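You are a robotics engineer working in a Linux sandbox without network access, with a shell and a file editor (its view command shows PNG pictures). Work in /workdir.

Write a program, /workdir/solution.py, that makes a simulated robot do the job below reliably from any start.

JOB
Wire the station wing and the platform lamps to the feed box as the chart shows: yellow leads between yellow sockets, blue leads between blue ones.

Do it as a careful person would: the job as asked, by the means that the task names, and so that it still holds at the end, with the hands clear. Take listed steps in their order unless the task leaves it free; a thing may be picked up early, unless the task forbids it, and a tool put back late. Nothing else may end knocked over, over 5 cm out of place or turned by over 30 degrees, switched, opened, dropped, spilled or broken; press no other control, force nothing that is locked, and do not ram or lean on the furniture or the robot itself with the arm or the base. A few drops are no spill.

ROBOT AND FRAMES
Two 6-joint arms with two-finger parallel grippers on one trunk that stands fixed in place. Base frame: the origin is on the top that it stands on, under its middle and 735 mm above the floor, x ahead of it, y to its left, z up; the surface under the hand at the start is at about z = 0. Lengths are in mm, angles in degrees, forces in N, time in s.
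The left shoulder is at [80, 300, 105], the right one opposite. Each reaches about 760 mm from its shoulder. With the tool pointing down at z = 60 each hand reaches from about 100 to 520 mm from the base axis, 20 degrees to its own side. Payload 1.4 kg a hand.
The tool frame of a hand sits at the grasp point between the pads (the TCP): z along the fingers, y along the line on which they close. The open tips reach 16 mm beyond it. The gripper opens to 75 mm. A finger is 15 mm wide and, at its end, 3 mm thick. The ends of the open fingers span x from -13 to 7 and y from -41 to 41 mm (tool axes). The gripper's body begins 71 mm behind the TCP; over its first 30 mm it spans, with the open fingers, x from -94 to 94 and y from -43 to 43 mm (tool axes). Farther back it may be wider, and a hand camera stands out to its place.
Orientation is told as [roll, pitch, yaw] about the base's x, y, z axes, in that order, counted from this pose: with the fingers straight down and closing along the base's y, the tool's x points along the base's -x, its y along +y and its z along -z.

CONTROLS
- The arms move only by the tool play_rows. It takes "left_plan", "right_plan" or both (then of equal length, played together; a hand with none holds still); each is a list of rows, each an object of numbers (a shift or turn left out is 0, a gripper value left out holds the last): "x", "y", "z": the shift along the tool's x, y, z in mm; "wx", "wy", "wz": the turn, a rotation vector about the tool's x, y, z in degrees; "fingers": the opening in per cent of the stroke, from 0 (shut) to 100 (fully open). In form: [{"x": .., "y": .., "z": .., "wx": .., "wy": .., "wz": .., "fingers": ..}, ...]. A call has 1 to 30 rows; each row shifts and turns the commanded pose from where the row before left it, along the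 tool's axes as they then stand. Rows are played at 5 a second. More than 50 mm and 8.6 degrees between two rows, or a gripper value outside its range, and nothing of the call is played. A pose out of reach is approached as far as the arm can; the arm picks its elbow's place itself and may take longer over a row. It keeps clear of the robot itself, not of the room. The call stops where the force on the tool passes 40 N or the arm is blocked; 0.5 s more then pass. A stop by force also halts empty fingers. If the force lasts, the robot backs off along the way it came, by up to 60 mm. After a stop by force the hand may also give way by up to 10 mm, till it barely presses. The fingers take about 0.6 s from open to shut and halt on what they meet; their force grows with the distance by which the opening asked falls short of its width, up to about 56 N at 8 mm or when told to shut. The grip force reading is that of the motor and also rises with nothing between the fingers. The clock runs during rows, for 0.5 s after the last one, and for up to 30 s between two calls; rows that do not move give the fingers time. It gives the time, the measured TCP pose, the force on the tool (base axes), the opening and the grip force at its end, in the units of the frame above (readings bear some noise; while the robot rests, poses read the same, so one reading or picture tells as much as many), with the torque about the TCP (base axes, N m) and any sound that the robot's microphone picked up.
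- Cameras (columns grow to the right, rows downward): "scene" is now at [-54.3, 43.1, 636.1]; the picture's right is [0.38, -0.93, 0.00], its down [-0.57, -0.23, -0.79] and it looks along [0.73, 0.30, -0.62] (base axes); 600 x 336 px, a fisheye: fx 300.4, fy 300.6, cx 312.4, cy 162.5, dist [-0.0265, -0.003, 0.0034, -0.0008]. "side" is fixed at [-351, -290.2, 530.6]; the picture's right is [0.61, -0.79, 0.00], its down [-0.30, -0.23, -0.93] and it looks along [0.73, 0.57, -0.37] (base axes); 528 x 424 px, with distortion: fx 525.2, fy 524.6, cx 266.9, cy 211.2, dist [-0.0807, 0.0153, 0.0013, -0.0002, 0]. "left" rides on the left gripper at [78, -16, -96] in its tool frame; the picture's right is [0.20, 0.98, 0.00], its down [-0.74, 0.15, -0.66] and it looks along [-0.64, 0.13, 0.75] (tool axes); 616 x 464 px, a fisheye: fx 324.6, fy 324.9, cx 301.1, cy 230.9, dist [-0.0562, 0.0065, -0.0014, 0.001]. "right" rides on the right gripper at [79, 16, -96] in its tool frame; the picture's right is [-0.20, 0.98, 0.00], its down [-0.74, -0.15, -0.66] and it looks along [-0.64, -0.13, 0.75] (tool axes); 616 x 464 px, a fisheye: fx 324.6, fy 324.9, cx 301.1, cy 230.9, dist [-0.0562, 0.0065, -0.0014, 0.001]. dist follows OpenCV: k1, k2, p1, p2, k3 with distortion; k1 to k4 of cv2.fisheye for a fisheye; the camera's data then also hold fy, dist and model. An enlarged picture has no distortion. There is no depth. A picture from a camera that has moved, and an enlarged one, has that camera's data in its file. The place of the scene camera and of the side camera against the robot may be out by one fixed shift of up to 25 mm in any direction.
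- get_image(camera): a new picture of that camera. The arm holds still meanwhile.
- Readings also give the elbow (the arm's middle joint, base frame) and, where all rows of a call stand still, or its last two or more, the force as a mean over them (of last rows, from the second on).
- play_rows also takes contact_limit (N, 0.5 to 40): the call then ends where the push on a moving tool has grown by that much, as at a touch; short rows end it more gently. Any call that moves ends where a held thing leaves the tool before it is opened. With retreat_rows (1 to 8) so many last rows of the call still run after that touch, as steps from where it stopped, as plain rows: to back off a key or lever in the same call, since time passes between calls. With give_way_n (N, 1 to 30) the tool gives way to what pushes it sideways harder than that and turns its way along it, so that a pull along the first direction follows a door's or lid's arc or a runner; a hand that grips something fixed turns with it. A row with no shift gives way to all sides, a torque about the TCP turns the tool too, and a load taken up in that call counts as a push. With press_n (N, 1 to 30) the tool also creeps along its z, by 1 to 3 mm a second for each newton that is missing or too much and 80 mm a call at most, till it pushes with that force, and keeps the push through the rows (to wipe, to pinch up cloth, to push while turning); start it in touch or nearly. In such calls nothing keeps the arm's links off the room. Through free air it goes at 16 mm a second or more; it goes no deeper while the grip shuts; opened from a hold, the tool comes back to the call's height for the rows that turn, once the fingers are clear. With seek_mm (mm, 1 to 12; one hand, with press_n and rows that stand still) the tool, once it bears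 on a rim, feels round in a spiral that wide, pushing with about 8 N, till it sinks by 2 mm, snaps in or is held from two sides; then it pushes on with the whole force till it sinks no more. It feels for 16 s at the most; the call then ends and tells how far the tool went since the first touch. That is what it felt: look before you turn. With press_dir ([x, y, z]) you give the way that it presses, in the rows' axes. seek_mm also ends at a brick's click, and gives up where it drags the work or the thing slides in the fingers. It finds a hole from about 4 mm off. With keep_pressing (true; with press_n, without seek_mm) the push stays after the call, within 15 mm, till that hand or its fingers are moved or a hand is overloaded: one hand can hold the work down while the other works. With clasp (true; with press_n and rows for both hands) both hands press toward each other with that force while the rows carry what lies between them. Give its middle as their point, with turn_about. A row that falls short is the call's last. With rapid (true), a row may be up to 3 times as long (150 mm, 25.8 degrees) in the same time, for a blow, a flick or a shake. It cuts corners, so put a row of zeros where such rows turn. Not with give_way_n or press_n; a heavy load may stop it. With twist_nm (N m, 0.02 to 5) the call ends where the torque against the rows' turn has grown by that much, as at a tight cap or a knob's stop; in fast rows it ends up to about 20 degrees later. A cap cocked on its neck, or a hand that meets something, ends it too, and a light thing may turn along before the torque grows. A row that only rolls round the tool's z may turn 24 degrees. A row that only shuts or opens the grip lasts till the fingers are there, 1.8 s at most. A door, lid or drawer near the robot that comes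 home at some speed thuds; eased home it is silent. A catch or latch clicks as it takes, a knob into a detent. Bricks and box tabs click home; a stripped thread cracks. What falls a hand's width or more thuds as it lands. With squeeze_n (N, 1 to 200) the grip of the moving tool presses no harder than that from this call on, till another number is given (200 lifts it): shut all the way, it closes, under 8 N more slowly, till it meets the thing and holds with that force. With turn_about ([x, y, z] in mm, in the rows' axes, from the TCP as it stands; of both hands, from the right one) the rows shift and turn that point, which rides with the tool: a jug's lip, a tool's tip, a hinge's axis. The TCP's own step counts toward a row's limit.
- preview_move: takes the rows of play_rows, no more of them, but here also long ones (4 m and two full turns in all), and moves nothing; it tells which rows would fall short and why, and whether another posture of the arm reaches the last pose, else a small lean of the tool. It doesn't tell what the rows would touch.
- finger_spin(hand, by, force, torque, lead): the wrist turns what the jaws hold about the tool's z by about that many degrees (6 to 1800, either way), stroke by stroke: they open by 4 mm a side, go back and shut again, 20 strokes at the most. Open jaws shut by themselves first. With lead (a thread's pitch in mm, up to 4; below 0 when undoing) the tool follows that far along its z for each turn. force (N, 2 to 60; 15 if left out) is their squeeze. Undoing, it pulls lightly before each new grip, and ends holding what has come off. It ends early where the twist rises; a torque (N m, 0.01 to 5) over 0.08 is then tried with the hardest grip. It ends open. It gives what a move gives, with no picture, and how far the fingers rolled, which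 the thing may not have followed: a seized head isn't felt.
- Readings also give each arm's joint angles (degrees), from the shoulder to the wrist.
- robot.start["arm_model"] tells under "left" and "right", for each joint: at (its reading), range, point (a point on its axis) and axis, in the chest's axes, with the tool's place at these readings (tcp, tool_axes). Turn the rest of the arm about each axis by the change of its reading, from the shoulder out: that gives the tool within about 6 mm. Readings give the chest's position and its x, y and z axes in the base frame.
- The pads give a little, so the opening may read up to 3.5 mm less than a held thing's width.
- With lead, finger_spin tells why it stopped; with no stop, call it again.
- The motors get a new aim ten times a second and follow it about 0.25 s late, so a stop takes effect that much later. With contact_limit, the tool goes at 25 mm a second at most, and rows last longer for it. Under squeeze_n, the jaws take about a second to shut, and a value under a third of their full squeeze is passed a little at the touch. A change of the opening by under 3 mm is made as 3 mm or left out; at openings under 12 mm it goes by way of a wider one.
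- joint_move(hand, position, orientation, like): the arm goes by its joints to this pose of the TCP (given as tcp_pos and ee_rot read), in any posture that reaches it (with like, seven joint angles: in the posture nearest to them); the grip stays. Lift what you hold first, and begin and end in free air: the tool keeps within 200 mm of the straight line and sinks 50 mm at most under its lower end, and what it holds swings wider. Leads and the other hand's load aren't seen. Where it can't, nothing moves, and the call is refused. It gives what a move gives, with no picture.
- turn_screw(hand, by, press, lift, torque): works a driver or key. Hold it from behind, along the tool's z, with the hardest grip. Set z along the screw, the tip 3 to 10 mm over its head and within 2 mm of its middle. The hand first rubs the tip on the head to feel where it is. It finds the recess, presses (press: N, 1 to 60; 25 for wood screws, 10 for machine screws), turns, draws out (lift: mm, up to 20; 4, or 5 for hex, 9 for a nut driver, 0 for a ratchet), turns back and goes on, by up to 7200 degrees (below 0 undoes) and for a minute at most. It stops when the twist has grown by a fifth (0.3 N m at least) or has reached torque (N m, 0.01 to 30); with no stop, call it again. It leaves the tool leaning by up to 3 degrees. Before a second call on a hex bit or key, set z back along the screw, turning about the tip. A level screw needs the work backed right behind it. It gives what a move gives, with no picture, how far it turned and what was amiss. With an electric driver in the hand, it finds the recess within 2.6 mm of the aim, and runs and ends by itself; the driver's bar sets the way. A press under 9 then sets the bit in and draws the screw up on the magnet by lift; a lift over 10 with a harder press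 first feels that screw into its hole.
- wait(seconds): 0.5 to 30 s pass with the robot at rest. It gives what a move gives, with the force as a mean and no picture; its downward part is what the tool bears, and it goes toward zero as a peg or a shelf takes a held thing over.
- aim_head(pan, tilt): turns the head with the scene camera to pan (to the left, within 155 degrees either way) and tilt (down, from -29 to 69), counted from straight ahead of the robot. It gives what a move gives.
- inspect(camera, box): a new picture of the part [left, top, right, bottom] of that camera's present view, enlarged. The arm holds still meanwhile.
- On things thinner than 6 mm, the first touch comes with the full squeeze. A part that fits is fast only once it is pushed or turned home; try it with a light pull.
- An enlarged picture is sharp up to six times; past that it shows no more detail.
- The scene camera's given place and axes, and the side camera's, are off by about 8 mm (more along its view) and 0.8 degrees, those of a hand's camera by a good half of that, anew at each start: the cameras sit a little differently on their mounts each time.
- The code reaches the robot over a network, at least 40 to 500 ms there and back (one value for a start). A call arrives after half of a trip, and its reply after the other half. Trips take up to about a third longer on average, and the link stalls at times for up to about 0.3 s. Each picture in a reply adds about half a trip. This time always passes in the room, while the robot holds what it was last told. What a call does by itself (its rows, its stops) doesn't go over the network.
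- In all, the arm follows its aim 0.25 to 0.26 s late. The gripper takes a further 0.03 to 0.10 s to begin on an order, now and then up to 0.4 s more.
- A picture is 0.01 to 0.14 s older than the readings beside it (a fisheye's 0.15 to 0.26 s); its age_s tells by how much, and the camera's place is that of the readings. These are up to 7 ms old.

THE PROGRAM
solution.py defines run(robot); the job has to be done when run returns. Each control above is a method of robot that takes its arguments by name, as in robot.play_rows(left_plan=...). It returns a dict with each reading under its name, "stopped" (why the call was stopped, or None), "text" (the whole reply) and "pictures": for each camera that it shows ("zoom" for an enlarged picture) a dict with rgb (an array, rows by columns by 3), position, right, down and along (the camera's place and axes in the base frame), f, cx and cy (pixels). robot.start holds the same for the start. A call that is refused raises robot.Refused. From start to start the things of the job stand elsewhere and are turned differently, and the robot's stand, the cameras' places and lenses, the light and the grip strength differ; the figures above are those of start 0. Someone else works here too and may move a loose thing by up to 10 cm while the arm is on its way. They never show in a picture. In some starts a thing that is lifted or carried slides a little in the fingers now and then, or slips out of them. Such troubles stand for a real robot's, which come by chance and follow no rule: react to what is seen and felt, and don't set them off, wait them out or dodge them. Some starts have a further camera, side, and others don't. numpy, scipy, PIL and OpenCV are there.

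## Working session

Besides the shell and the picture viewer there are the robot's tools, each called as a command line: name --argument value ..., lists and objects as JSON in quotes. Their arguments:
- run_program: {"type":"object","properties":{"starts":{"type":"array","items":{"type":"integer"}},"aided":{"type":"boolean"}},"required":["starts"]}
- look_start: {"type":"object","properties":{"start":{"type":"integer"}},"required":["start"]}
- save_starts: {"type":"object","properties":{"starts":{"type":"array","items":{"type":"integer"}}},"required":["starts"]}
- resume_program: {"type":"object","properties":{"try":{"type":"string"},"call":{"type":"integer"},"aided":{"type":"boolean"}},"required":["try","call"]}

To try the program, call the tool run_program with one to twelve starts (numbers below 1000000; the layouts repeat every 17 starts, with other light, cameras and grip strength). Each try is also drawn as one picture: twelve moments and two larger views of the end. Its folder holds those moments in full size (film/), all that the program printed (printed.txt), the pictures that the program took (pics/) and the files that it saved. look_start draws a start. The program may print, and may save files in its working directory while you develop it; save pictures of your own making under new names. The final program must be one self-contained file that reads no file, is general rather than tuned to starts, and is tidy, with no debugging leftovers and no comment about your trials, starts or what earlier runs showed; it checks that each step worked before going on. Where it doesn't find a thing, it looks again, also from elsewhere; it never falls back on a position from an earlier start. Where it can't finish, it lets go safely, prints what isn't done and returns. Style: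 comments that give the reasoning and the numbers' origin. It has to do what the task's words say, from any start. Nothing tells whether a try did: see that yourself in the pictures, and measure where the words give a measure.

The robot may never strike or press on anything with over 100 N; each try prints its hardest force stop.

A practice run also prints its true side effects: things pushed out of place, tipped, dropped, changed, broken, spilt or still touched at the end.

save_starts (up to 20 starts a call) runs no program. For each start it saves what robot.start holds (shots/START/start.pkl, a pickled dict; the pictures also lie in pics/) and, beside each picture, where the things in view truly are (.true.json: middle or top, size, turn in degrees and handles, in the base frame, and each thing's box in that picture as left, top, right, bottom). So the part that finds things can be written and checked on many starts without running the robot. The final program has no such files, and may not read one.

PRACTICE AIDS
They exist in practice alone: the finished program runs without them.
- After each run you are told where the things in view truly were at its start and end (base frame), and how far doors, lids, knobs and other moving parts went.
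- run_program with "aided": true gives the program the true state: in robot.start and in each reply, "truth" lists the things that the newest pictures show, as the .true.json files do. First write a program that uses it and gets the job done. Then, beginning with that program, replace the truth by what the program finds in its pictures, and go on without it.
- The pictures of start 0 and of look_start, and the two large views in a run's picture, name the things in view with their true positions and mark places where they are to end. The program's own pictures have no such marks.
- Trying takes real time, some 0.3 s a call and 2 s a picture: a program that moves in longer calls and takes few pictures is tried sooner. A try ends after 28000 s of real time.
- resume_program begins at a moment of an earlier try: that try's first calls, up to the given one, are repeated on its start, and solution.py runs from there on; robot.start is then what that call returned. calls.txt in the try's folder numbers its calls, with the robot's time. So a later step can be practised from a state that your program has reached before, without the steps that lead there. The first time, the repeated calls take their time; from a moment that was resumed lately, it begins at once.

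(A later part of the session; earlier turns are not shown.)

View /workdir/v/scene_0.png

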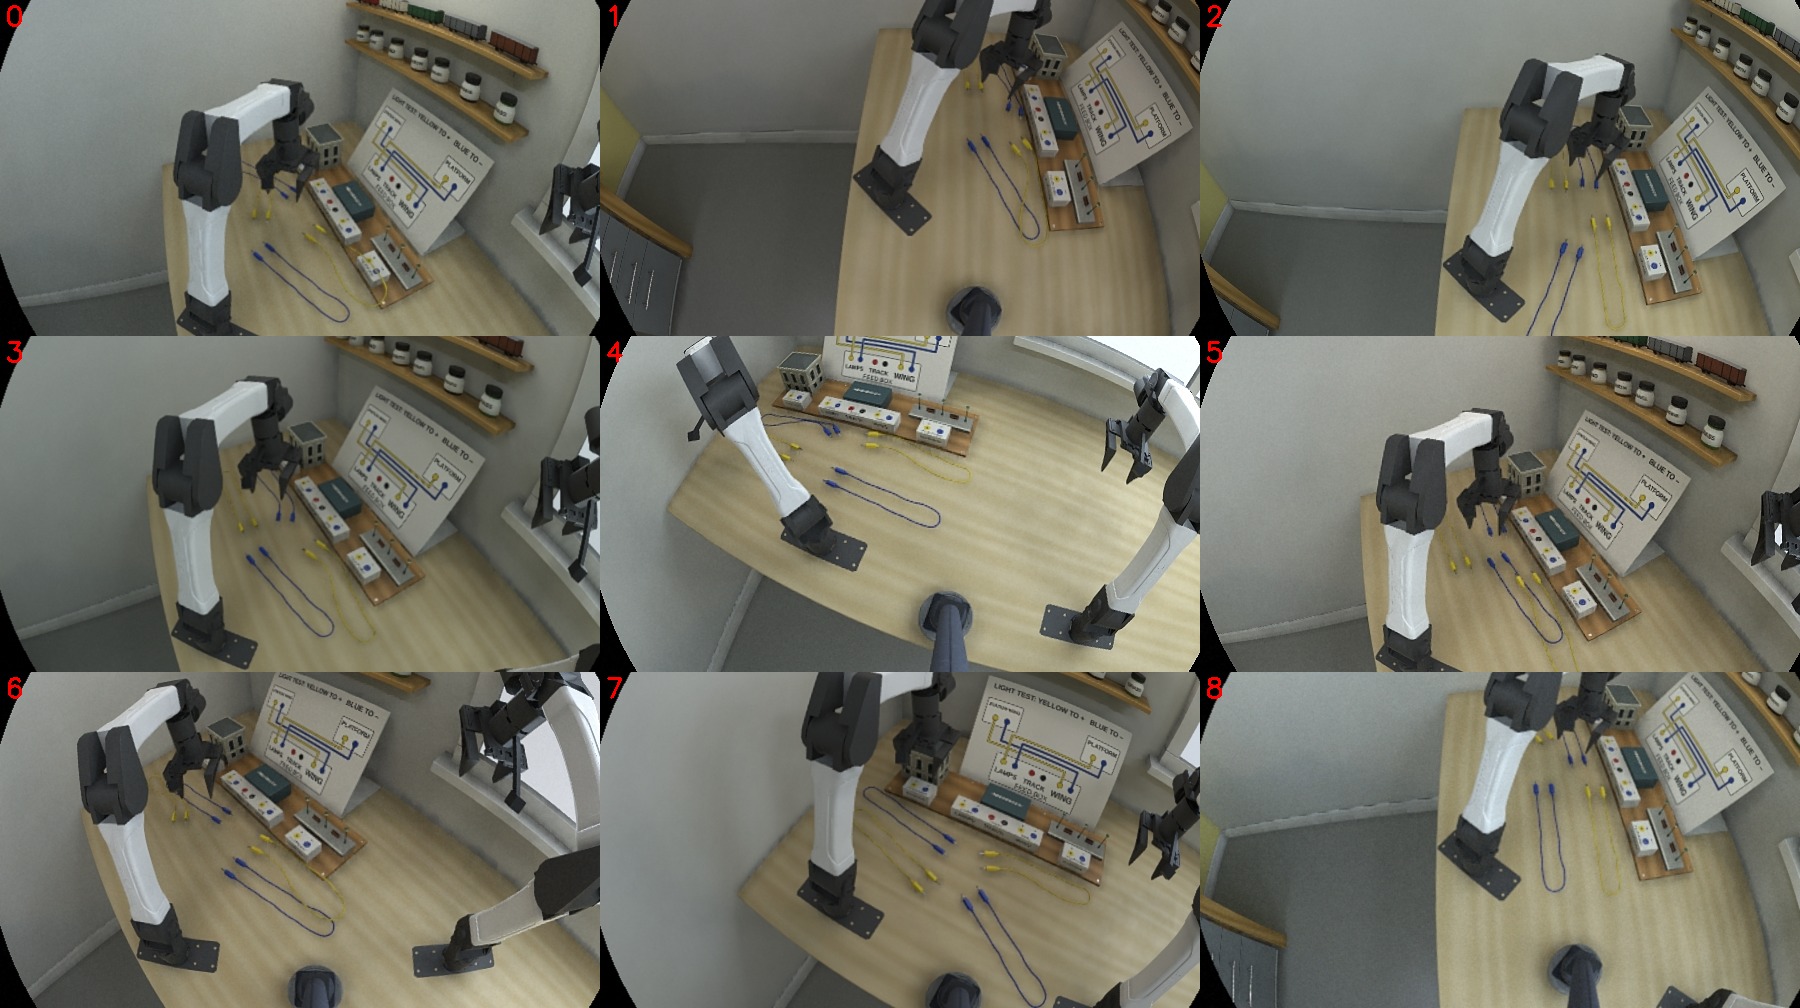

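View /workdir/v/scene_1.png

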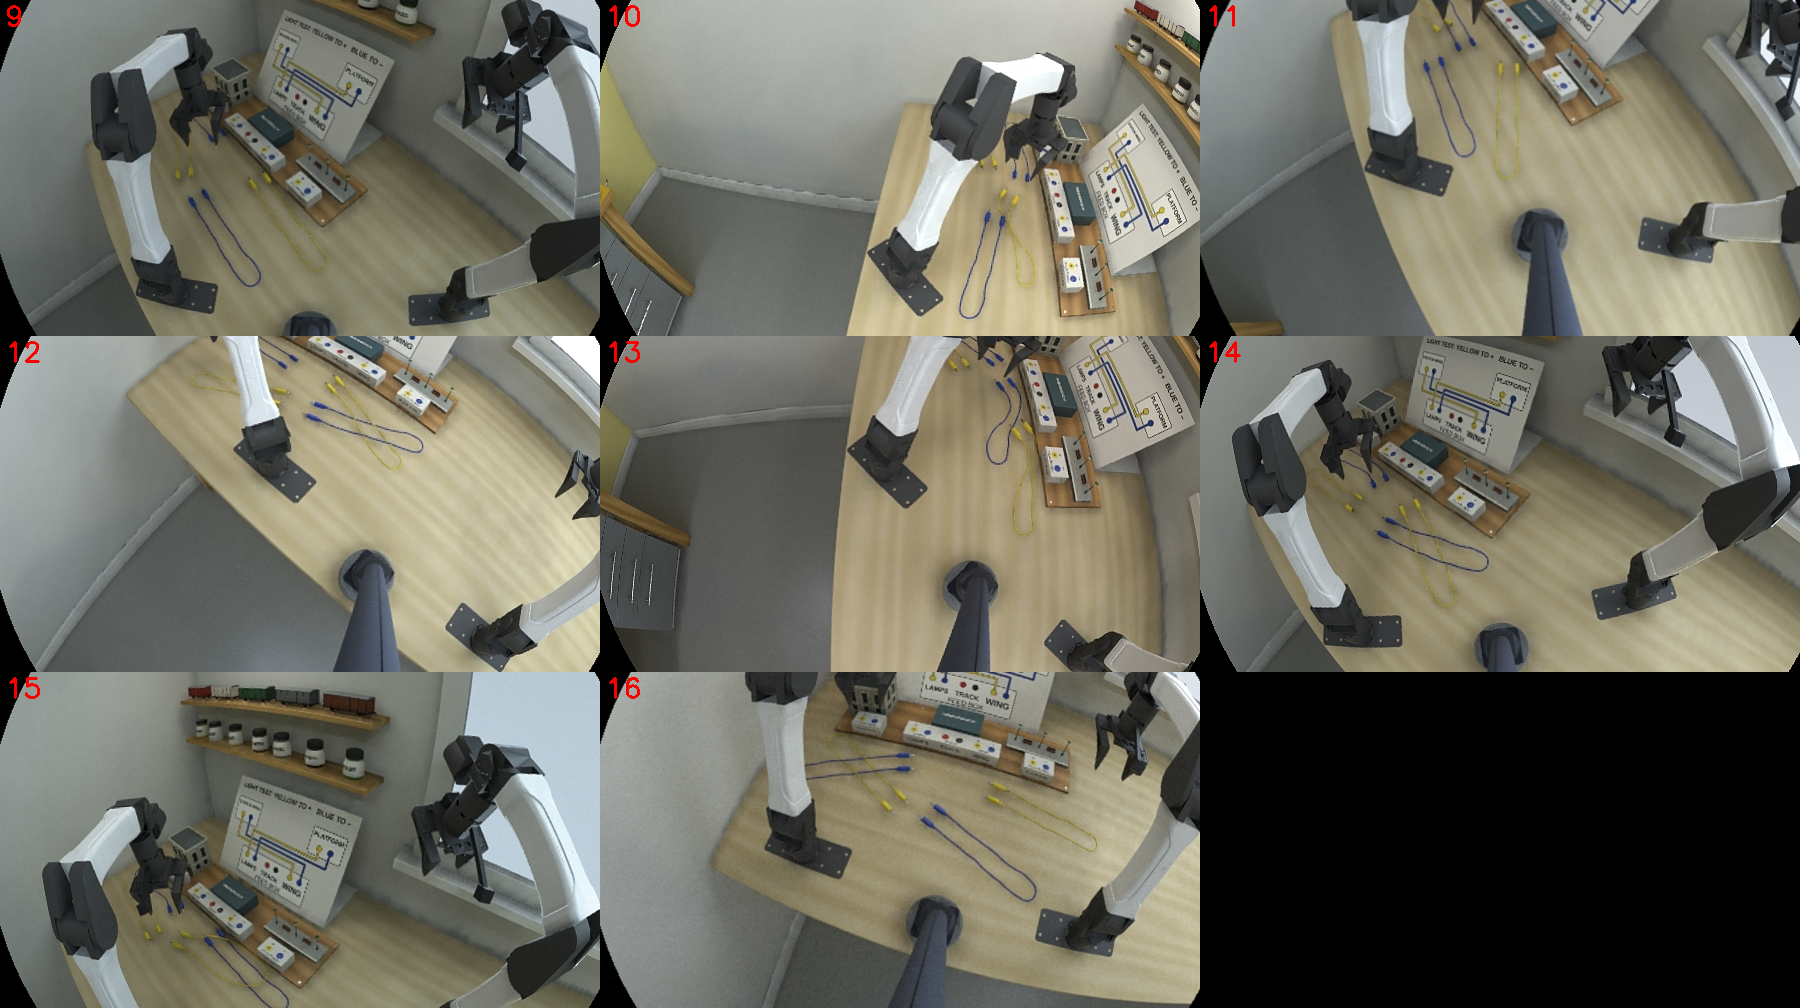

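View /workdir/v/side_0.png

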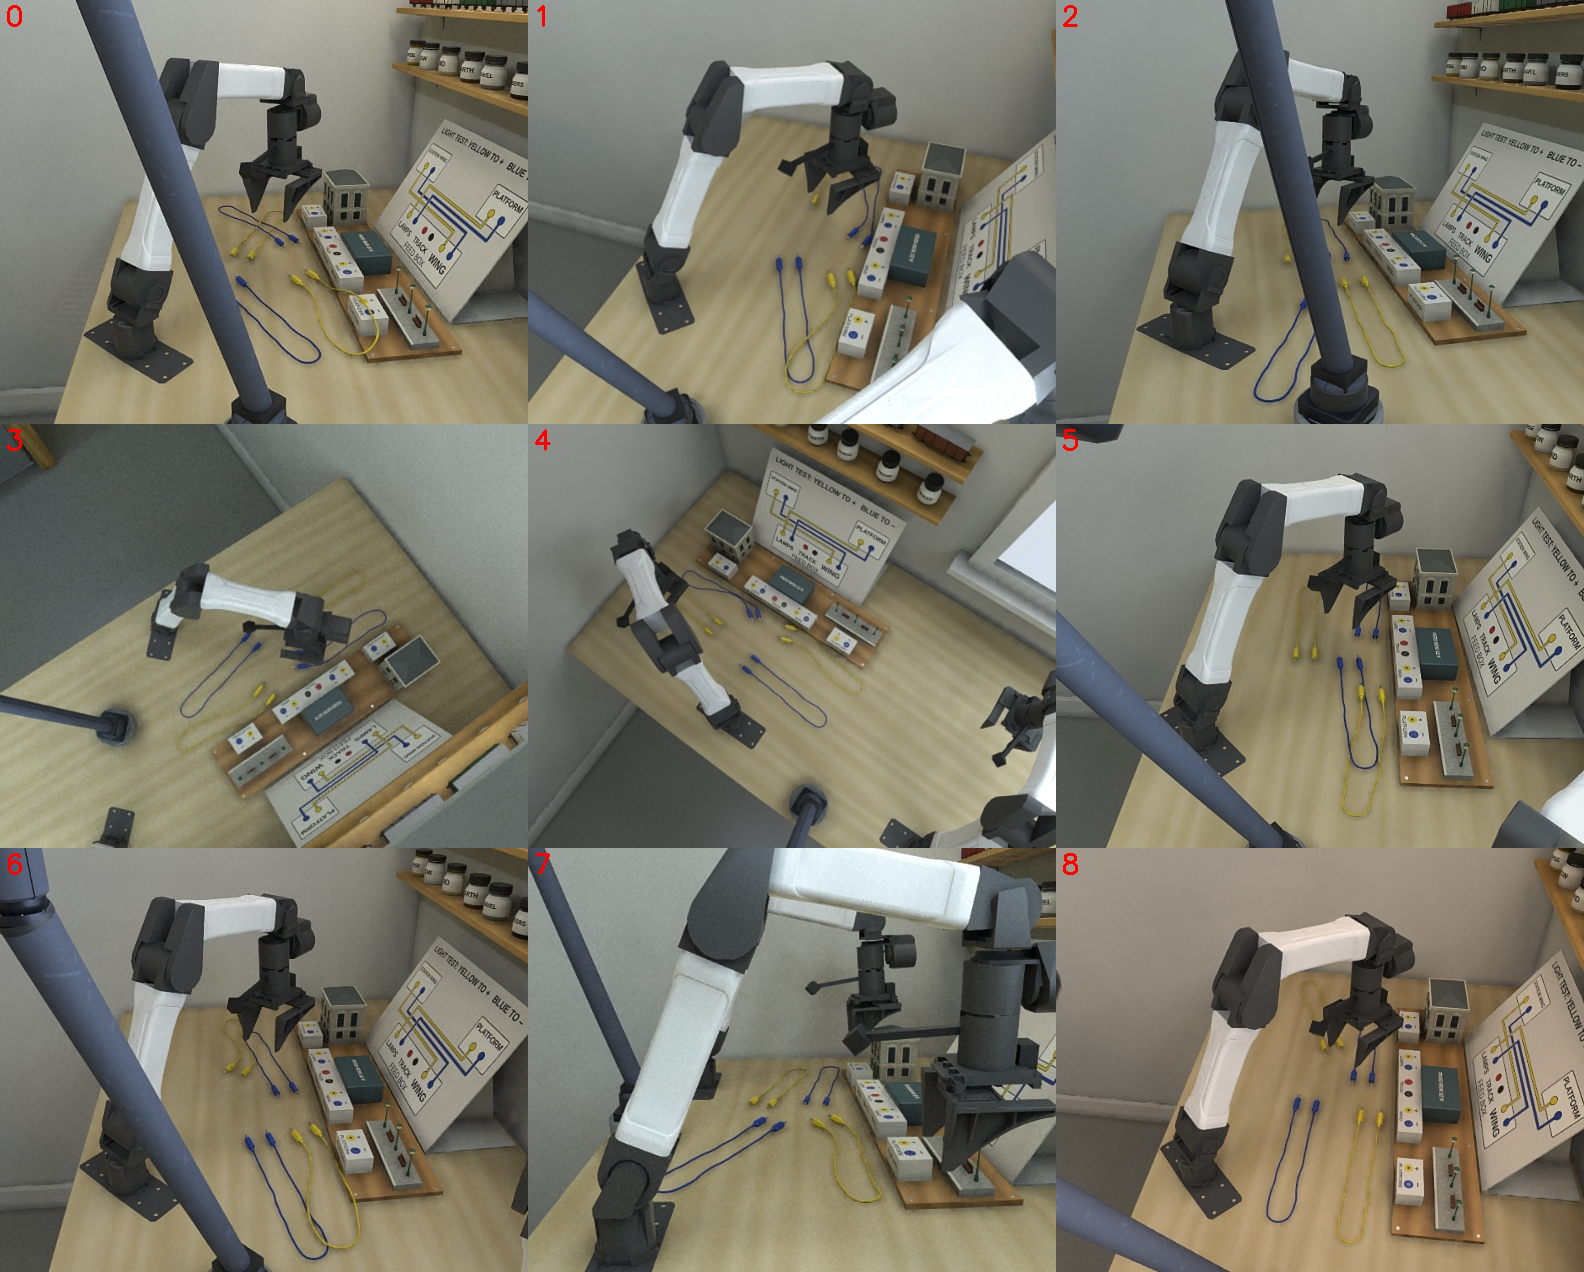

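```bash
cd /workdir && python3 -c "
import json,glob,numpy as np,pickle
for i in range(17):
    T={}
    s=pickle.load(open(f'shots/{i}/start.pkl','rb'))
    print('==',i,s['left_tcp_pos'],s['left_ee_rot'],s['right_tcp_pos'],s['right_ee_rot'],s['head pan, tilt'],list(s['pictures']), s['chest position'])
    th=json.load(open(f'shots/{i}/pics/000_scene.true.json'))['things']
    for t in th:
        if 'plug' in t['name'] or 'chart' in t['name']:
            print('   ',t['name'],t['centre'],t['yaw'],t['tilt'],end=';')
    print()
    print('   ',[ (t['name'],t['top_z']) for t in th if 'lead' in t['name']], set(t['name'] for t in th))
"
```

```text
== 0 [400.0, 291.4, 133.2] [-1.4, -0.2, 0.3] [310.2, -292.5, 293.5] [1.5, -29.3, -0.2] [22.2, 38.2] ['scene', 'right', 'left', 'side'] [0.0, 0.1, 104.8]
    yellow plug [402.0, 391.0, 6.0] 114.0 90;    yellow plug [415.0, 352.0, 6.0] 111.0 90;    yellow plug [389.0, 219.0, 6.0] 161.0 90;    yellow plug [427.0, 205.0, 6.0] 161.0 90;    blue plug [507.0, 344.0, 6.0] 153.0 89;    blue plug [541.0, 328.0, 6.0] 159.0 89;    blue plug [283.0, 316.0, 6.0] 159.0 90;    blue plug [321.0, 302.0, 6.0] 159.0 90;    wiring chart [640.0, 8.0, 133.0] -135.0 0;
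    [('yellow lead', 6.0), ('yellow lead', 47.0), ('blue lead', 6.0), ('blue lead', 6.0)] {'blue plug', 'model goods van', 'yellow plug', 'blue lead', 'yellow lead', 'wiring chart', 'scatter jar'}
== 1 [399.2, 293.2, 122.8] [-0.9, 0.1, 0.6] [310.2, -293.0, 293.6] [1.6, -29.3, -0.4] [46.7, 57.1] ['scene', 'right', 'left', 'side'] [-0.0, 0.1, 105.1]
    yellow plug [450.0, 409.0, 6.0] 137.0 90;    yellow plug [480.0, 382.0, 6.0] 137.0 90;    yellow plug [369.0, 181.0, 6.0] 164.0 90;    yellow plug [407.0, 171.0, 6.0] 164.0 90;    blue plug [473.0, 276.0, 6.0] 114.0 90;    blue plug [486.0, 241.0, 6.0] 122.0 90;    blue plug [294.0, 266.0, 6.0] 159.0 90;    blue plug [331.0, 252.0, 6.0] 159.0 90;    wiring chart [665.0, 34.0, 133.0] -135.0 0;
    [('yellow lead', 6.0), ('yellow lead', 6.0), ('blue lead', 6.0), ('blue lead', 6.0)] {'blue plug', 'model goods van', 'yellow plug', 'blue lead', 'yellow lead', 'wiring chart', 'scatter jar'}
== 2 [399.2, 291.5, 115.8] [-1.3, 0.1, 0.5] [309.0, -293.1, 293.4] [1.5, -29.1, -0.7] [43.5, 43.9] ['scene', 'right', 'left', 'side'] [-0.1, -0.0, 104.9]
    yellow plug [386.0, 371.0, 6.0] 129.0 90;    yellow plug [411.0, 340.0, 6.0] 129.0 90;    yellow plug [358.0, 215.0, 6.0] 132.0 90;    yellow plug [385.0, 185.0, 6.0] 132.0 90;    blue plug [449.0, 311.0, 6.0] 123.0 90;    blue plug [471.0, 277.0, 6.0] 123.0 90;    blue plug [253.0, 227.0, 6.0] 111.0 90;    blue plug [267.0, 190.0, 6.0] 111.0 90;    wiring chart [641.0, 22.0, 133.0] -136.0 0;
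    [('yellow lead', 6.0), ('yellow lead', 6.0), ('blue lead', 6.0), ('blue lead', 6.0)] {'blue plug', 'model goods van', 'yellow plug', 'blue lead', 'yellow lead', 'wiring chart', 'scatter jar'}
== 3 [399.3, 293.1, 139.2] [-1.0, 0.0, 0.6] [311.1, -293.1, 293.4] [1.5, -29.5, -0.6] [17.7, 44.0] ['scene', 'right', 'left', 'side'] [-0.1, -0.1, 105.0]
    yellow plug [369.0, 372.0, 6.0] 135.0 90;    yellow plug [397.0, 344.0, 6.0] 135.0 90;    yellow plug [349.0, 172.0, 6.0] 156.0 90;    yellow plug [385.0, 156.0, 6.0] 156.0 90;    blue plug [437.0, 292.0, 6.0] 105.0 90;    blue plug [447.0, 253.0, 6.0] 105.0 90;    blue plug [287.0, 307.0, 6.0] 148.0 90;    blue plug [321.0, 287.0, 6.0] 148.0 90;    wiring chart [622.0, 1.0, 133.0] -135.0 0;
    [('yellow lead', 6.0), ('yellow lead', 6.0), ('blue lead', 6.0), ('blue lead', 6.0)] {'blue plug', 'model goods van', 'yellow plug', 'blue lead', 'yellow lead', 'wiring chart', 'scatter jar'}
== 4 [188.6, 629.1, 107.5] [-0.4, 0.1, 1.3] [398.9, -293.2, 122.6] [1.1, 0.6, 0.0] [21.0, 61.4] ['scene', 'right', 'left', 'side'] [0.1, -0.0, 104.9]
    yellow plug [225.0, 504.0, 6.0] 174.0 90;    yellow plug [265.0, 500.0, 6.0] 174.0 90;    yellow plug [333.0, 308.0, 6.0] -163.0 90;    yellow plug [372.0, 319.0, 6.0] -163.0 90;    blue plug [339.0, 439.0, 6.0] 149.0 90;    blue plug [352.0, 418.0, 6.0] 142.0 90;    blue plug [198.0, 349.0, 6.0] 175.0 90;    blue plug [237.0, 346.0, 6.0] 175.0 90;
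    [('yellow lead', 6.0), ('yellow lead', 6.0), ('blue lead', 6.0), ('blue lead', 6.0)] {'blue plug', 'yellow lead', 'yellow plug', 'blue lead'}
== 5 [399.7, 291.8, 117.4] [-1.2, -0.1, 0.3] [310.5, -293.6, 292.8] [1.5, -29.2, -0.7] [21.9, 38.9] ['scene', 'right', 'left', 'side'] [0.0, -0.2, 105.0]
    yellow plug [335.0, 357.0, 6.0] 138.0 90;    yellow plug [364.0, 330.0, 6.0] 138.0 90;    yellow plug [359.0, 187.0, 6.0] 137.0 90;    yellow plug [383.0, 153.0, 6.0] 139.0 90;    blue plug [487.0, 323.0, 6.0] 128.0 90;    blue plug [511.0, 291.0, 6.0] 128.0 90;    blue plug [388.0, 277.0, 6.0] 140.0 90;    blue plug [417.0, 249.0, 6.0] 143.0 90;    wiring chart [660.0, 38.0, 133.0] -133.0 0;
    [('yellow lead', 6.0), ('yellow lead', 6.0), ('blue lead', 6.0), ('blue lead', 6.0)] {'blue plug', 'model goods van', 'yellow plug', 'blue lead', 'yellow lead', 'wiring chart', 'scatter jar'}
== 6 [399.2, 292.4, 132.8] [-1.2, 0.0, 0.3] [310.5, -293.2, 293.6] [1.5, -29.4, -0.6] [1.3, 53.0] ['scene', 'right', 'left', 'side'] [-0.3, 0.0, 105.0]
    yellow plug [427.0, 409.0, 6.0] 101.0 90;    yellow plug [435.0, 370.0, 6.0] 101.0 90;    yellow plug [331.0, 152.0, 6.0] 155.0 90;    yellow plug [367.0, 135.0, 6.0] 155.0 90;    blue plug [421.0, 272.0, 6.0] 146.0 90;    blue plug [455.0, 250.0, 6.0] 146.0 90;    blue plug [260.0, 207.0, 6.0] 148.0 90;    blue plug [294.0, 186.0, 6.0] 148.0 90;    wiring chart [648.0, 31.0, 133.0] -135.0 0;
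    [('yellow lead', 6.0), ('yellow lead', 11.0), ('blue lead', 6.0), ('blue lead', 6.0)] {'blue plug', 'model goods van', 'yellow plug', 'blue lead', 'yellow lead', 'wiring chart', 'scatter jar'}
== 7 [398.9, 292.0, 116.6] [-1.3, -0.1, 0.3] [399.3, -292.3, 122.7] [1.2, 0.4, -0.6] [30.3, 55.4] ['scene', 'right', 'left', 'side'] [0.0, 0.2, 105.2]
    yellow plug [179.0, 169.0, 6.0] 160.0 90;    yellow plug [216.0, 156.0, 6.0] 160.0 90;    yellow plug [299.0, 50.0, 6.0] -153.0 90;    yellow plug [335.0, 69.0, 6.0] -153.0 90;    blue plug [287.0, 173.0, 6.0] 167.0 90;    blue plug [326.0, 164.0, 6.0] 167.0 90;    blue plug [197.0, 63.0, 6.0] 146.0 90;    blue plug [230.0, 40.0, 6.0] 146.0 90;    wiring chart [635.0, 29.0, 133.0] -90.0 0;
    [('yellow lead', 6.0), ('yellow lead', 6.0), ('blue lead', 6.0), ('blue lead', 6.0)] {'blue plug', 'yellow plug', 'blue lead', 'yellow lead', 'wiring chart', 'scatter jar'}
== 8 [400.2, 292.9, 122.6] [-1.2, -0.3, 0.4] [310.3, -293.3, 293.9] [1.3, -29.4, 0.0] [39.4, 59.5] ['scene', 'right', 'left', 'side'] [0.2, 0.1, 105.0]
    yellow plug [456.0, 427.0, 6.0] 155.0 90;    yellow plug [492.0, 410.0, 6.0] 155.0 90;    yellow plug [385.0, 218.0, 6.0] 130.0 90;    yellow plug [411.0, 188.0, 6.0] 130.0 90;    blue plug [446.0, 310.0, 6.0] 133.0 90;    blue plug [473.0, 281.0, 6.0] 133.0 90;    blue plug [304.0, 325.0, 6.0] 132.0 90;    blue plug [331.0, 295.0, 6.0] 132.0 90;    wiring chart [648.0, 31.0, 133.0] -135.0 0;
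    [('yellow lead', 6.0), ('yellow lead', 6.0), ('blue lead', 6.0), ('blue lead', 6.0)] {'blue plug', 'model goods van', 'yellow plug', 'blue lead', 'yellow lead', 'wiring chart', 'scatter jar'}
== 9 [400.3, 291.4, 115.8] [-1.3, -0.1, 0.5] [310.3, -293.1, 292.6] [1.6, -29.1, -0.6] [3.9, 50.3] ['scene', 'right', 'left', 'side'] [0.0, 0.1, 104.9]
    yellow plug [367.0, 383.0, 6.0] 112.0 90;    yellow plug [383.0, 347.0, 6.0] 112.0 90;    yellow plug [361.0, 168.0, 6.0] 127.0 90;    yellow plug [385.0, 136.0, 6.0] 127.0 90;    blue plug [509.0, 322.0, 6.0] 131.0 90;    blue plug [536.0, 291.0, 6.0] 131.0 90;    blue plug [294.0, 317.0, 6.0] 132.0 90;    blue plug [321.0, 287.0, 6.0] 132.0 90;    wiring chart [648.0, 31.0, 133.0] -135.0 0;
    [('yellow lead', 6.0), ('yellow lead', 6.0), ('blue lead', 52.0), ('blue lead', 6.0)] {'blue plug', 'model goods van', 'yellow plug', 'blue lead', 'yellow lead', 'wiring chart', 'scatter jar'}
== 10 [399.2, 292.7, 141.3] [-1.1, 0.1, 0.3] [310.2, -292.7, 292.7] [1.6, -29.1, -0.4] [52.4, 43.8] ['scene', 'right', 'left', 'side'] [0.2, 0.1, 105.0]
    yellow plug [449.0, 437.0, 6.0] 143.0 90;    yellow plug [481.0, 413.0, 6.0] 143.0 90;    yellow plug [415.0, 321.0, 6.0] 104.0 90;    yellow plug [425.0, 282.0, 6.0] 104.0 90;    blue plug [495.0, 343.0, 6.0] 123.0 90;    blue plug [516.0, 310.0, 6.0] 123.0 90;    blue plug [323.0, 296.0, 6.0] 121.0 90;    blue plug [343.0, 261.0, 6.0] 121.0 90;    wiring chart [648.0, 31.0, 133.0] -135.0 0;
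    [('yellow lead', 6.0), ('yellow lead', 6.0), ('blue lead', 6.0), ('blue lead', 6.0)] {'blue plug', 'model goods van', 'yellow plug', 'blue lead', 'yellow lead', 'wiring chart', 'scatter jar'}
== 11 [399.8, 293.0, 121.1] [-1.1, -0.1, 0.4] [310.4, -292.6, 293.5] [1.5, -29.3, -0.3] [16.5, 68.8] ['scene', 'right', 'left', 'side'] [-0.1, -0.0, 105.1]
    yellow plug [458.0, 396.0, 6.0] 146.0 90;    yellow plug [491.0, 374.0, 6.0] 146.0 90;    yellow plug [362.0, 183.0, 6.0] 105.0 90;    yellow plug [372.0, 144.0, 6.0] 105.0 90;    blue plug [402.0, 309.0, 6.0] 131.0 90;    blue plug [428.0, 279.0, 6.0] 131.0 90;    blue plug [324.0, 367.0, 6.0] 129.0 90;    blue plug [349.0, 336.0, 6.0] 129.0 90;    wiring chart [649.0, 28.0, 133.0] -135.0 0;
    [('yellow lead', 6.0), ('yellow lead', 6.0), ('blue lead', 6.0), ('blue lead', 6.0)] {'blue plug', 'model goods van', 'yellow plug', 'blue lead', 'yellow lead', 'wiring chart', 'scatter jar'}
== 12 [187.2, 627.0, 109.8] [-0.6, 0.5, 1.3] [399.3, -292.2, 122.5] [1.1, 0.6, -0.4] [42.2, 68.5] ['scene', 'right', 'left', 'side'] [0.1, 0.3, 105.1]
    yellow plug [185.0, 415.0, 6.0] -158.0 90;    yellow plug [222.0, 430.0, 6.0] -158.0 90;    yellow plug [313.0, 348.0, 6.0] 167.0 90;    yellow plug [348.0, 351.0, 6.0] 164.0 90;    blue plug [294.0, 497.0, 6.0] 175.0 90;    blue plug [333.0, 493.0, 6.0] 175.0 90;    blue plug [209.0, 321.0, 6.0] -166.0 90;    blue plug [249.0, 332.0, 6.0] -162.0 90;
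    [('yellow lead', 6.0), ('yellow lead', 6.0), ('blue lead', 6.0), ('blue lead', 6.0)] {'blue plug', 'yellow lead', 'yellow plug', 'blue lead'}
== 13 [398.4, 293.1, 107.2] [-1.0, 0.1, 0.6] [310.7, -292.6, 294.0] [1.6, -29.4, -0.6] [45.3, 68.8] ['scene', 'right', 'left', 'side'] [-0.0, -0.0, 104.8]
    yellow plug [400.0, 407.0, 6.0] 158.0 90;    yellow plug [437.0, 392.0, 6.0] 158.0 90;    yellow plug [350.0, 159.0, 6.0] 165.0 90;    yellow plug [389.0, 149.0, 6.0] 165.0 90;    blue plug [498.0, 348.0, 6.0] 173.0 90;    blue plug [538.0, 344.0, 6.0] 173.0 90;    blue plug [444.0, 279.0, 6.0] 162.0 90;    blue plug [482.0, 267.0, 6.0] 162.0 90;    wiring chart [648.0, 31.0, 133.0] -135.0 0;
    [('yellow lead', 6.0), ('yellow lead', 6.0), ('blue lead', 6.0), ('blue lead', 6.0)] {'blue plug', 'model goods van', 'yellow plug', 'blue lead', 'yellow lead', 'wiring chart', 'scatter jar'}
== 14 [400.5, 292.5, 128.4] [-1.2, -0.4, 0.4] [309.7, -292.7, 292.7] [1.6, -29.1, -0.5] [-9.1, 53.5] ['scene', 'right', 'left', 'side'] [-0.2, 0.0, 105.0]
    yellow plug [388.0, 358.0, 6.0] 144.0 90;    yellow plug [420.0, 334.0, 6.0] 144.0 90;    yellow plug [361.0, 203.0, 6.0] 112.0 88;    yellow plug [377.0, 164.0, 6.0] 113.0 90;    blue plug [459.0, 296.0, 6.0] 117.0 90;    blue plug [477.0, 260.0, 6.0] 117.0 90;    blue plug [298.0, 254.0, 6.0] 147.0 90;    blue plug [334.0, 235.0, 6.0] 149.0 90;    wiring chart [641.0, 14.0, 133.0] -134.0 0;
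    [('yellow lead', 6.0), ('yellow lead', 6.0), ('blue lead', 6.0), ('blue lead', 6.0)] {'blue plug', 'model goods van', 'yellow plug', 'blue lead', 'yellow lead', 'wiring chart', 'scatter jar'}
== 15 [399.5, 292.0, 139.6] [-1.2, -0.1, 0.4] [309.5, -293.1, 292.9] [1.6, -29.0, -0.6] [-7.4, 35.5] ['scene', 'right', 'left', 'side'] [-0.1, 0.0, 104.9]
    yellow plug [414.0, 396.0, 6.0] 129.0 90;    yellow plug [439.0, 364.0, 6.0] 129.0 90;    yellow plug [390.0, 303.0, 6.0] 154.0 90;    yellow plug [426.0, 285.0, 6.0] 154.0 90;    blue plug [514.0, 347.0, 6.0] 115.0 90;    blue plug [531.0, 311.0, 6.0] 115.0 90;    blue plug [402.0, 214.0, 6.0] 129.0 90;    blue plug [428.0, 183.0, 6.0] 129.0 90;    wiring chart [629.0, 0.0, 133.0] -134.0 0;
    [('yellow lead', 6.0), ('yellow lead', 11.0), ('blue lead', 6.0), ('blue lead', 6.0)] {'blue plug', 'model goods van', 'yellow plug', 'blue lead', 'yellow lead', 'wiring chart', 'scatter jar'}
== 16 [398.5, 291.7, 115.8] [-1.4, 0.0, 0.4] [400.6, -292.0, 122.3] [1.2, 0.2, -0.5] [18.5, 65.3] ['scene', 'right', 'left', 'side'] [0.0, 0.0, 105.2]
    yellow plug [206.0, 166.0, 6.0] 150.0 90;    yellow plug [241.0, 146.0, 6.0] 149.0 90;    yellow plug [299.0, -44.0, 6.0] 170.0 90;    yellow plug [339.0, -51.0, 6.0] 170.0 90;    blue plug [315.0, 164.0, 6.0] -159.0 88;    blue plug [353.0, 178.0, 6.0] -161.0 90;    blue plug [201.0, 78.0, 6.0] 157.0 90;    blue plug [237.0, 62.0, 6.0] 157.0 90;    wiring chart [636.0, 80.0, 133.0] -90.0 0;
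    [('yellow lead', 6.0), ('yellow lead', 6.0), ('blue lead', 7.0), ('blue lead', 6.0)] {'blue plug', 'yellow plug', 'blue lead', 'yellow lead', 'wiring chart', 'scatter jar'}
```

```bash
cd /workdir && python3 -c "
import cv2, numpy as np, json
ims=[]
for i in range(17):
    best=None
    for cam in ['scene','side']:
        im=cv2.imread(f'shots/{i}/pics/000_{cam}.png')
        th=json.load(open(f'shots/{i}/pics/000_{cam}.true.json'))['things']
        for t in th:
            if t['name']=='wiring chart' and 'box' in t:
                l,tp,r,b=t['box']; l=max(l,0);tp=max(tp,0);r=min(r,im.shape[1]);b=min(b,im.shape[0])
                frac=(r-l)*(b-tp)/((t['box'][2]-t['box'][0])*(t['box'][3]-t['box'][1]))
                sc=frac**3*(r-l)*(b-tp)
                if best is None or sc>best[0]: best=(sc,im[tp:b,l:r])
    c=cv2.resize(best[1],(330,330),interpolation=cv2.INTER_CUBIC); cv2.putText(c,str(i),(5,25),0,0.9,(0,0,255),2); ims.append(c)
ims.append(ims[0]*0)
cv2.imwrite('v/charts.png',np.vstack([np.hstack(ims[j*6:j*6+6]) for j in range(3)]))
"
```

```text
Traceback (most recent call last):
  File "<string>", line 15, in <module>
    c=cv2.resize(best[1],(330,330),interpolation=cv2.INTER_CUBIC); cv2.putText(c,str(i),(5,25),0,0.9,(0,0,255),2); ims.append(c)
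                 ~~~~^^^
TypeError: 'NoneType' object is not subscriptable
```

View /workdir/v/charts.png

```text
The path /workdir/v/charts.png does not exist. Please provide a valid path.
```

View /workdir/v/left_0.png

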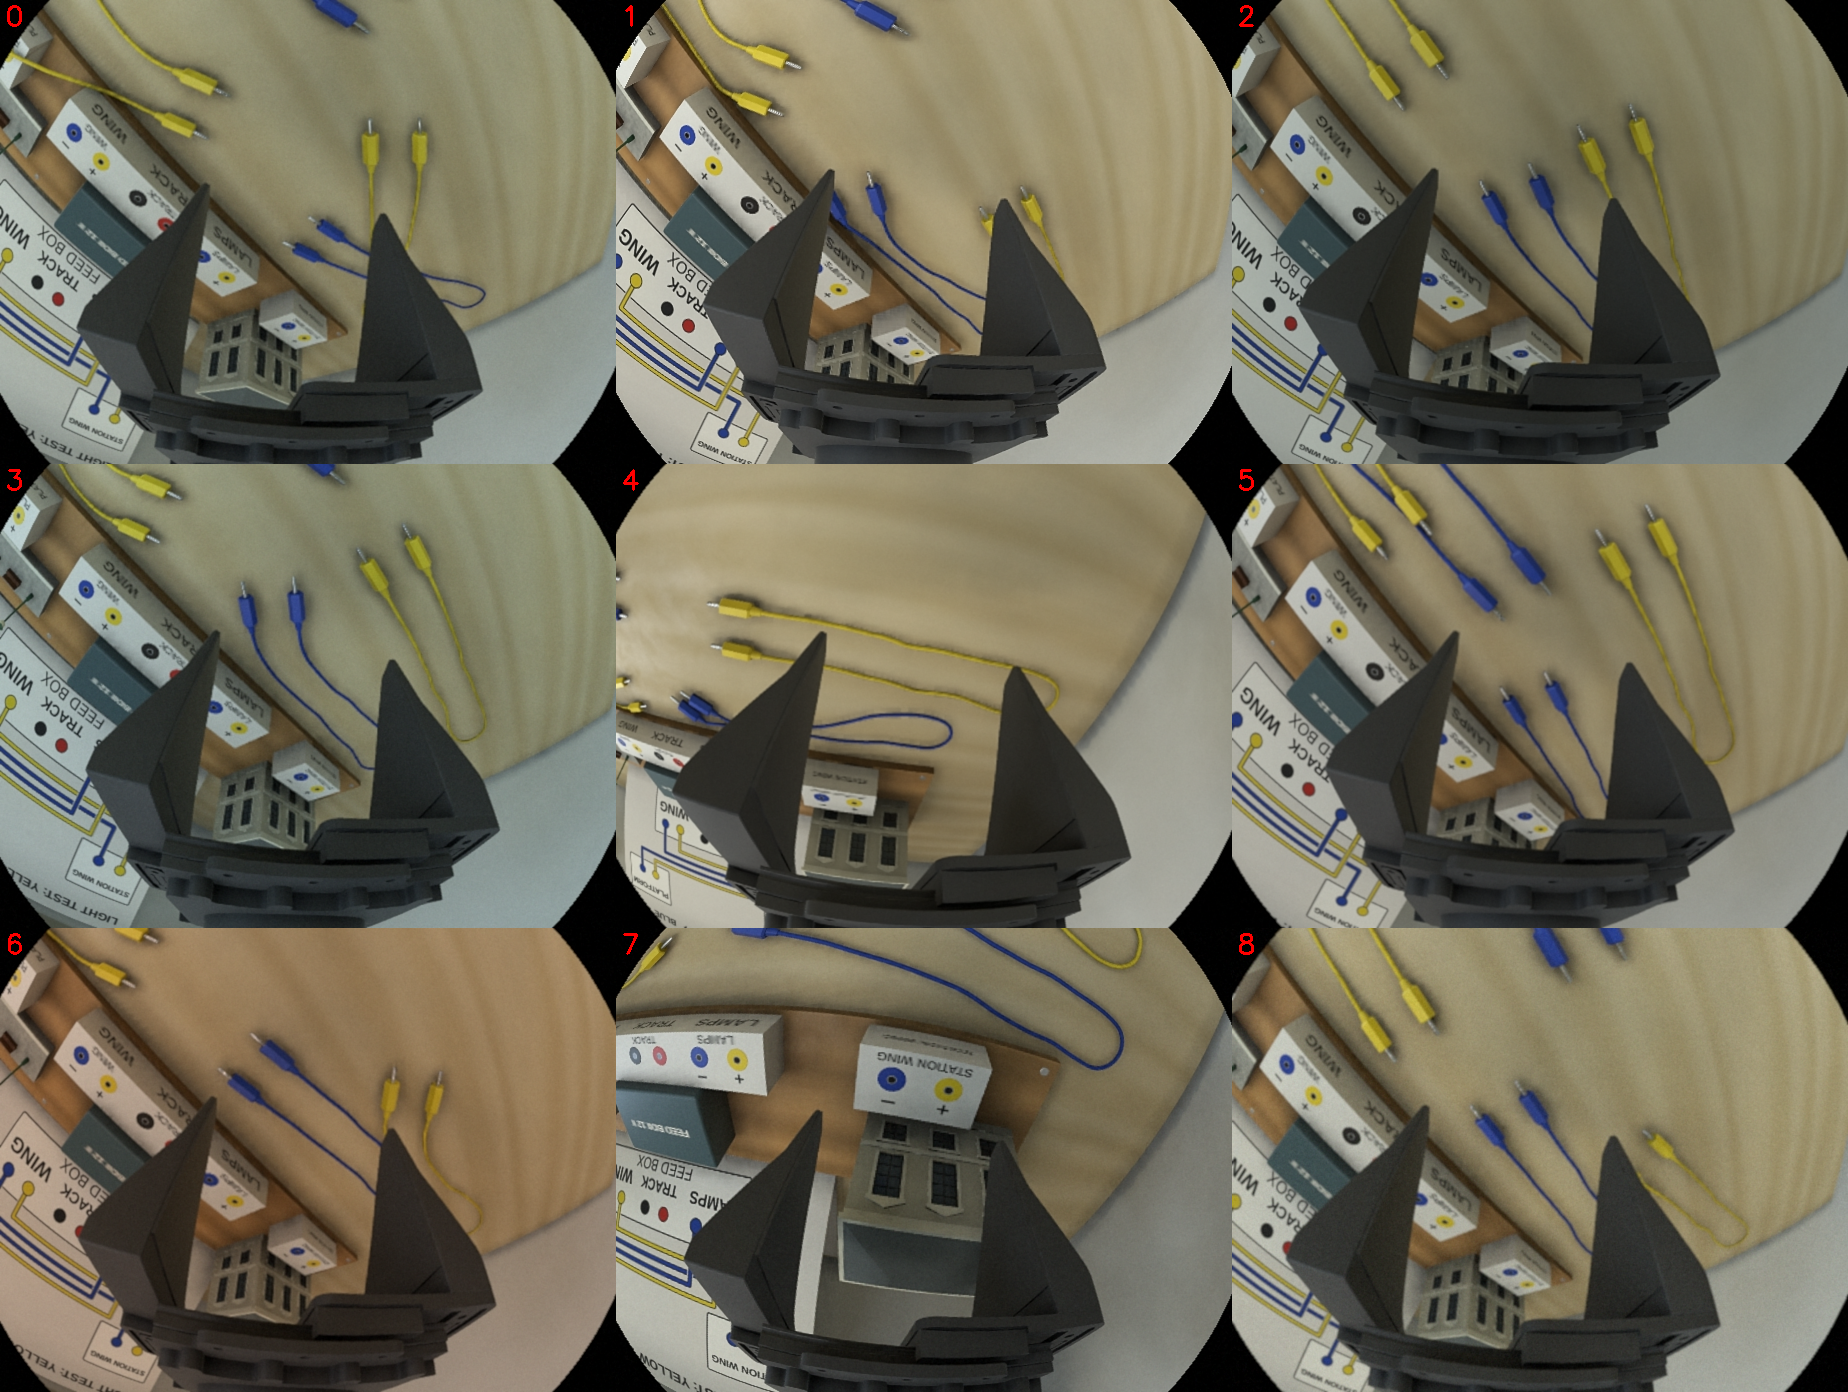

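```bash
cd /workdir && cat > solution.py <<'EOF'
import pickle, numpy as np
def run(robot):
    print([m for m in dir(robot) if not m.startswith('_')])
    out=[]
    r=robot.aim_head(pan=10,tilt=40); print(r['text']); print(r.keys(), r['pictures'].keys()); out.append(r)
    r=robot.get_image(camera='scene'); print(r['text']); out.append(r)
    for box in ([200,20,420,200],[150,100,300,220],[250,120,400,240],[330,140,480,260]):
        r=robot.inspect(camera='scene',box=box); print(r['text']); out.append(r)
        print({k:(v if k!='rgb' else v.shape) for k,v in r['pictures']['zoom'].items()})
    for box in ([220,60,400,200],[0,60,180,200],[250,120,350,200]):
        r=robot.inspect(camera='left',box=box); print(r['text']); out.append(r)
        print({k:(v if k!='rgb' else v.shape) for k,v in r['pictures']['zoom'].items()})
    r=robot.play_rows(left_plan=[{'z':-20}]); print(r['text'], r['pictures'].keys()); out.append(r)
    r=robot.preview_move(left_plan=[{'wy':-45},{'wy':90}]); print(r)
    print(robot.start.get('truth'))
    pickle.dump(out,open('out.pkl','wb'))
EOF
```

```text
(no output)
```

run_program --starts '[7]'

```text
start 7: the program ran to its end; ended at 4 s after 11 calls; force stops 0; side effects: none; picture: runs/002_start7/film.png
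truly, at the start (base frame, mm): yellow lead middle [250.0, 306.0, 2.0]; yellow plug middle [179.0, 169.0, 6.0], turned 160.0 degrees; yellow plug middle [216.0, 156.0, 6.0], turned 160.0 degrees; yellow lead middle [338.0, -89.0, 2.0]; yellow plug middle [299.0, 50.0, 6.0], turned -153.0 degrees; yellow plug middle [335.0, 69.0, 6.0], turned -153.0 degrees; blue lead middle [341.0, 318.0, 2.0]; blue plug middle [287.0, 173.0, 6.0], turned 167.0 degrees; blue plug middle [326.0, 164.0, 6.0], turned 167.0 degrees; blue lead middle [128.0, -75.0, 2.0]; blue plug middle [197.0, 63.0, 6.0], turned 146.0 degrees; blue plug middle [230.0, 40.0, 6.0], turned 146.0 degrees; wiring chart middle [635.0, 29.0, 133.0], turned -90.0 degrees; scatter jar middle [703.0, 265.0, 396.0], turned -102.0 degrees; scatter jar middle [703.0, 371.0, 396.0], turned -93.0 degrees; scatter jar middle [703.0, 159.0, 396.0], turned -75.0 degrees
truly, at the end (base frame, mm): yellow lead middle [250.0, 306.0, 2.0]; yellow plug middle [179.0, 169.0, 6.0], turned 160.0 degrees; yellow plug middle [216.0, 156.0, 6.0], turned 160.0 degrees; yellow lead middle [338.0, -89.0, 2.0]; yellow plug middle [299.0, 50.0, 6.0], turned -153.0 degrees; yellow plug middle [335.0, 69.0, 6.0], turned -153.0 degrees; blue lead middle [341.0, 318.0, 2.0]; blue plug middle [287.0, 173.0, 6.0], turned 167.0 degrees; blue plug middle [326.0, 164.0, 6.0], turned 167.0 degrees; blue lead middle [128.0, -75.0, 2.0]; blue plug middle [197.0, 63.0, 6.0], turned 146.0 degrees; blue plug middle [230.0, 40.0, 6.0], turned 146.0 degrees; wiring chart middle [635.0, 29.0, 133.0], turned -90.0 degrees; scatter jar middle [703.0, 265.0, 396.0], turned -102.0 degrees; scatter jar middle [703.0, 371.0, 396.0], turned -93.0 degrees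; scatter jar middle [703.0, 159.0, 396.0], turned -75.0 degrees
17, -0.7655]), 'along': array([ 0.7539,  0.1329, -0.6434]), 'f': 1142.9, 'cx': 246.9, 'cy': 227.8, 'age_s': 0.167, 'rgb': (600, 600, 3)}
3.32 times; it has an f, cx and cy of its own
{'position': array([-49.5,  19.5, 632.4]), 'right': array([ 0.1736, -0.9848,  0.    ]), 'down': array([-0.6337, -0.1117, -0.7655]), 'along': array([ 0.7539,  0.1329, -0.6434]), 'f': 996.2, 'cx': -58.9, 'cy': 150.7, 'age_s': 0.193, 'rgb': (600, 600, 3)}
2.93 times; it has an f, cx and cy of its own
{'position': array([320.3, 277.5, 213.4]), 'right': array([-0.2052,  0.9785, -0.0233]), 'down': array([0.7363, 0.17  , 0.6549]), 'along': array([ 0.6448,  0.1171, -0.7553]), 'f': 950.9, 'cx': 275.1, 'cy': 647.5, 'age_s': 0.161, 'rgb': (616, 616, 3)}
0.93 times; it has an f, cx and cy of its own
{'position': array([320.3, 277.5, 213.4]), 'right': array([-0.2052,  0.9785, -0.0233]), 'down': array([0.7363, 0.17  , 0.6549]), 'along': array([ 0.6448,  0.1171, -0.7553]), 'f': 301.5, 'cx': 646.2, 'cy': 646.2, 'age_s': 0.165, 'rgb': (616, 616, 3)}
5.82 times; it has an f, cx and cy of its own
{'position': array([320.3, 277.5, 213.4]), 'right': array([-0.2052,  0.9785, -0.0233]), 'down': array([0.7363, 0.17  , 0.6549]), 'along': array([ 0.6448,  0.1171, -0.7553]), 'f': 1888.7, 'cx': 314.6, 'cy': 739.5, 'age_s': 0.158, 'rgb': (616, 616, 3)}
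t: 3.4
left_tcp_pos: [404.6, 291.9, 134.0]
left_ee_rot: [-1.3, -1.7, 0.3]
left_contact_force: [-2.0, 0.2, -2.2]
left_ft_torque: [-0.01, 0.01, 0.01]
left_gripper_width: 75.2
left_grasp_force: 0.2
left_joint angles: [0.6, 24.9, 0.0, 71.9, 81.6, 88.7, 0.9]
left_elbow: [191.0, 299.0, 344.9]
right_tcp_pos: [399.3, -292.0, 122.7]
right_ee_rot: [1.2, 0.4, -0.5]
right_contact_force: [0.1, -0.1, 0.5]
right_ft_torque: [0.02, -0.02, 0.01]
right_gripper_width: 75.2
right_grasp_force: 0.0
right_joint angles: [0.6, 25.5, 0.0, 73.9, 81.0, 88.8, 1.1]
right_elbow: [194.0, -299.0, 343.0]
left joints allow a turn about the tool's z of: [120.0, -120.0]
chest position: [0.0, 0.2, 105.2]
chest axes: [[1.0, 0.0, 0.0], [0.0, 1.0, 0.0], [0.0, 0.0, 1.0]]
head pan, tilt: [10.0, 40.0] dict_keys([])
{'stopped': None, 'text': 'left hand would fall short: row 2 (row 2: joint 4 at its end (1 is at the shoulder); short by 3.0 mm and 42.0 degrees; no clear posture reaches the last pose from here)', 'left hand would fall short': 'row 2 (row 2: joint 4 at its end (1 is at the shoulder); short by 3.0 mm and 42.0 degrees; no clear posture reaches the last pose from here)', 'pictures': {}}
None
```

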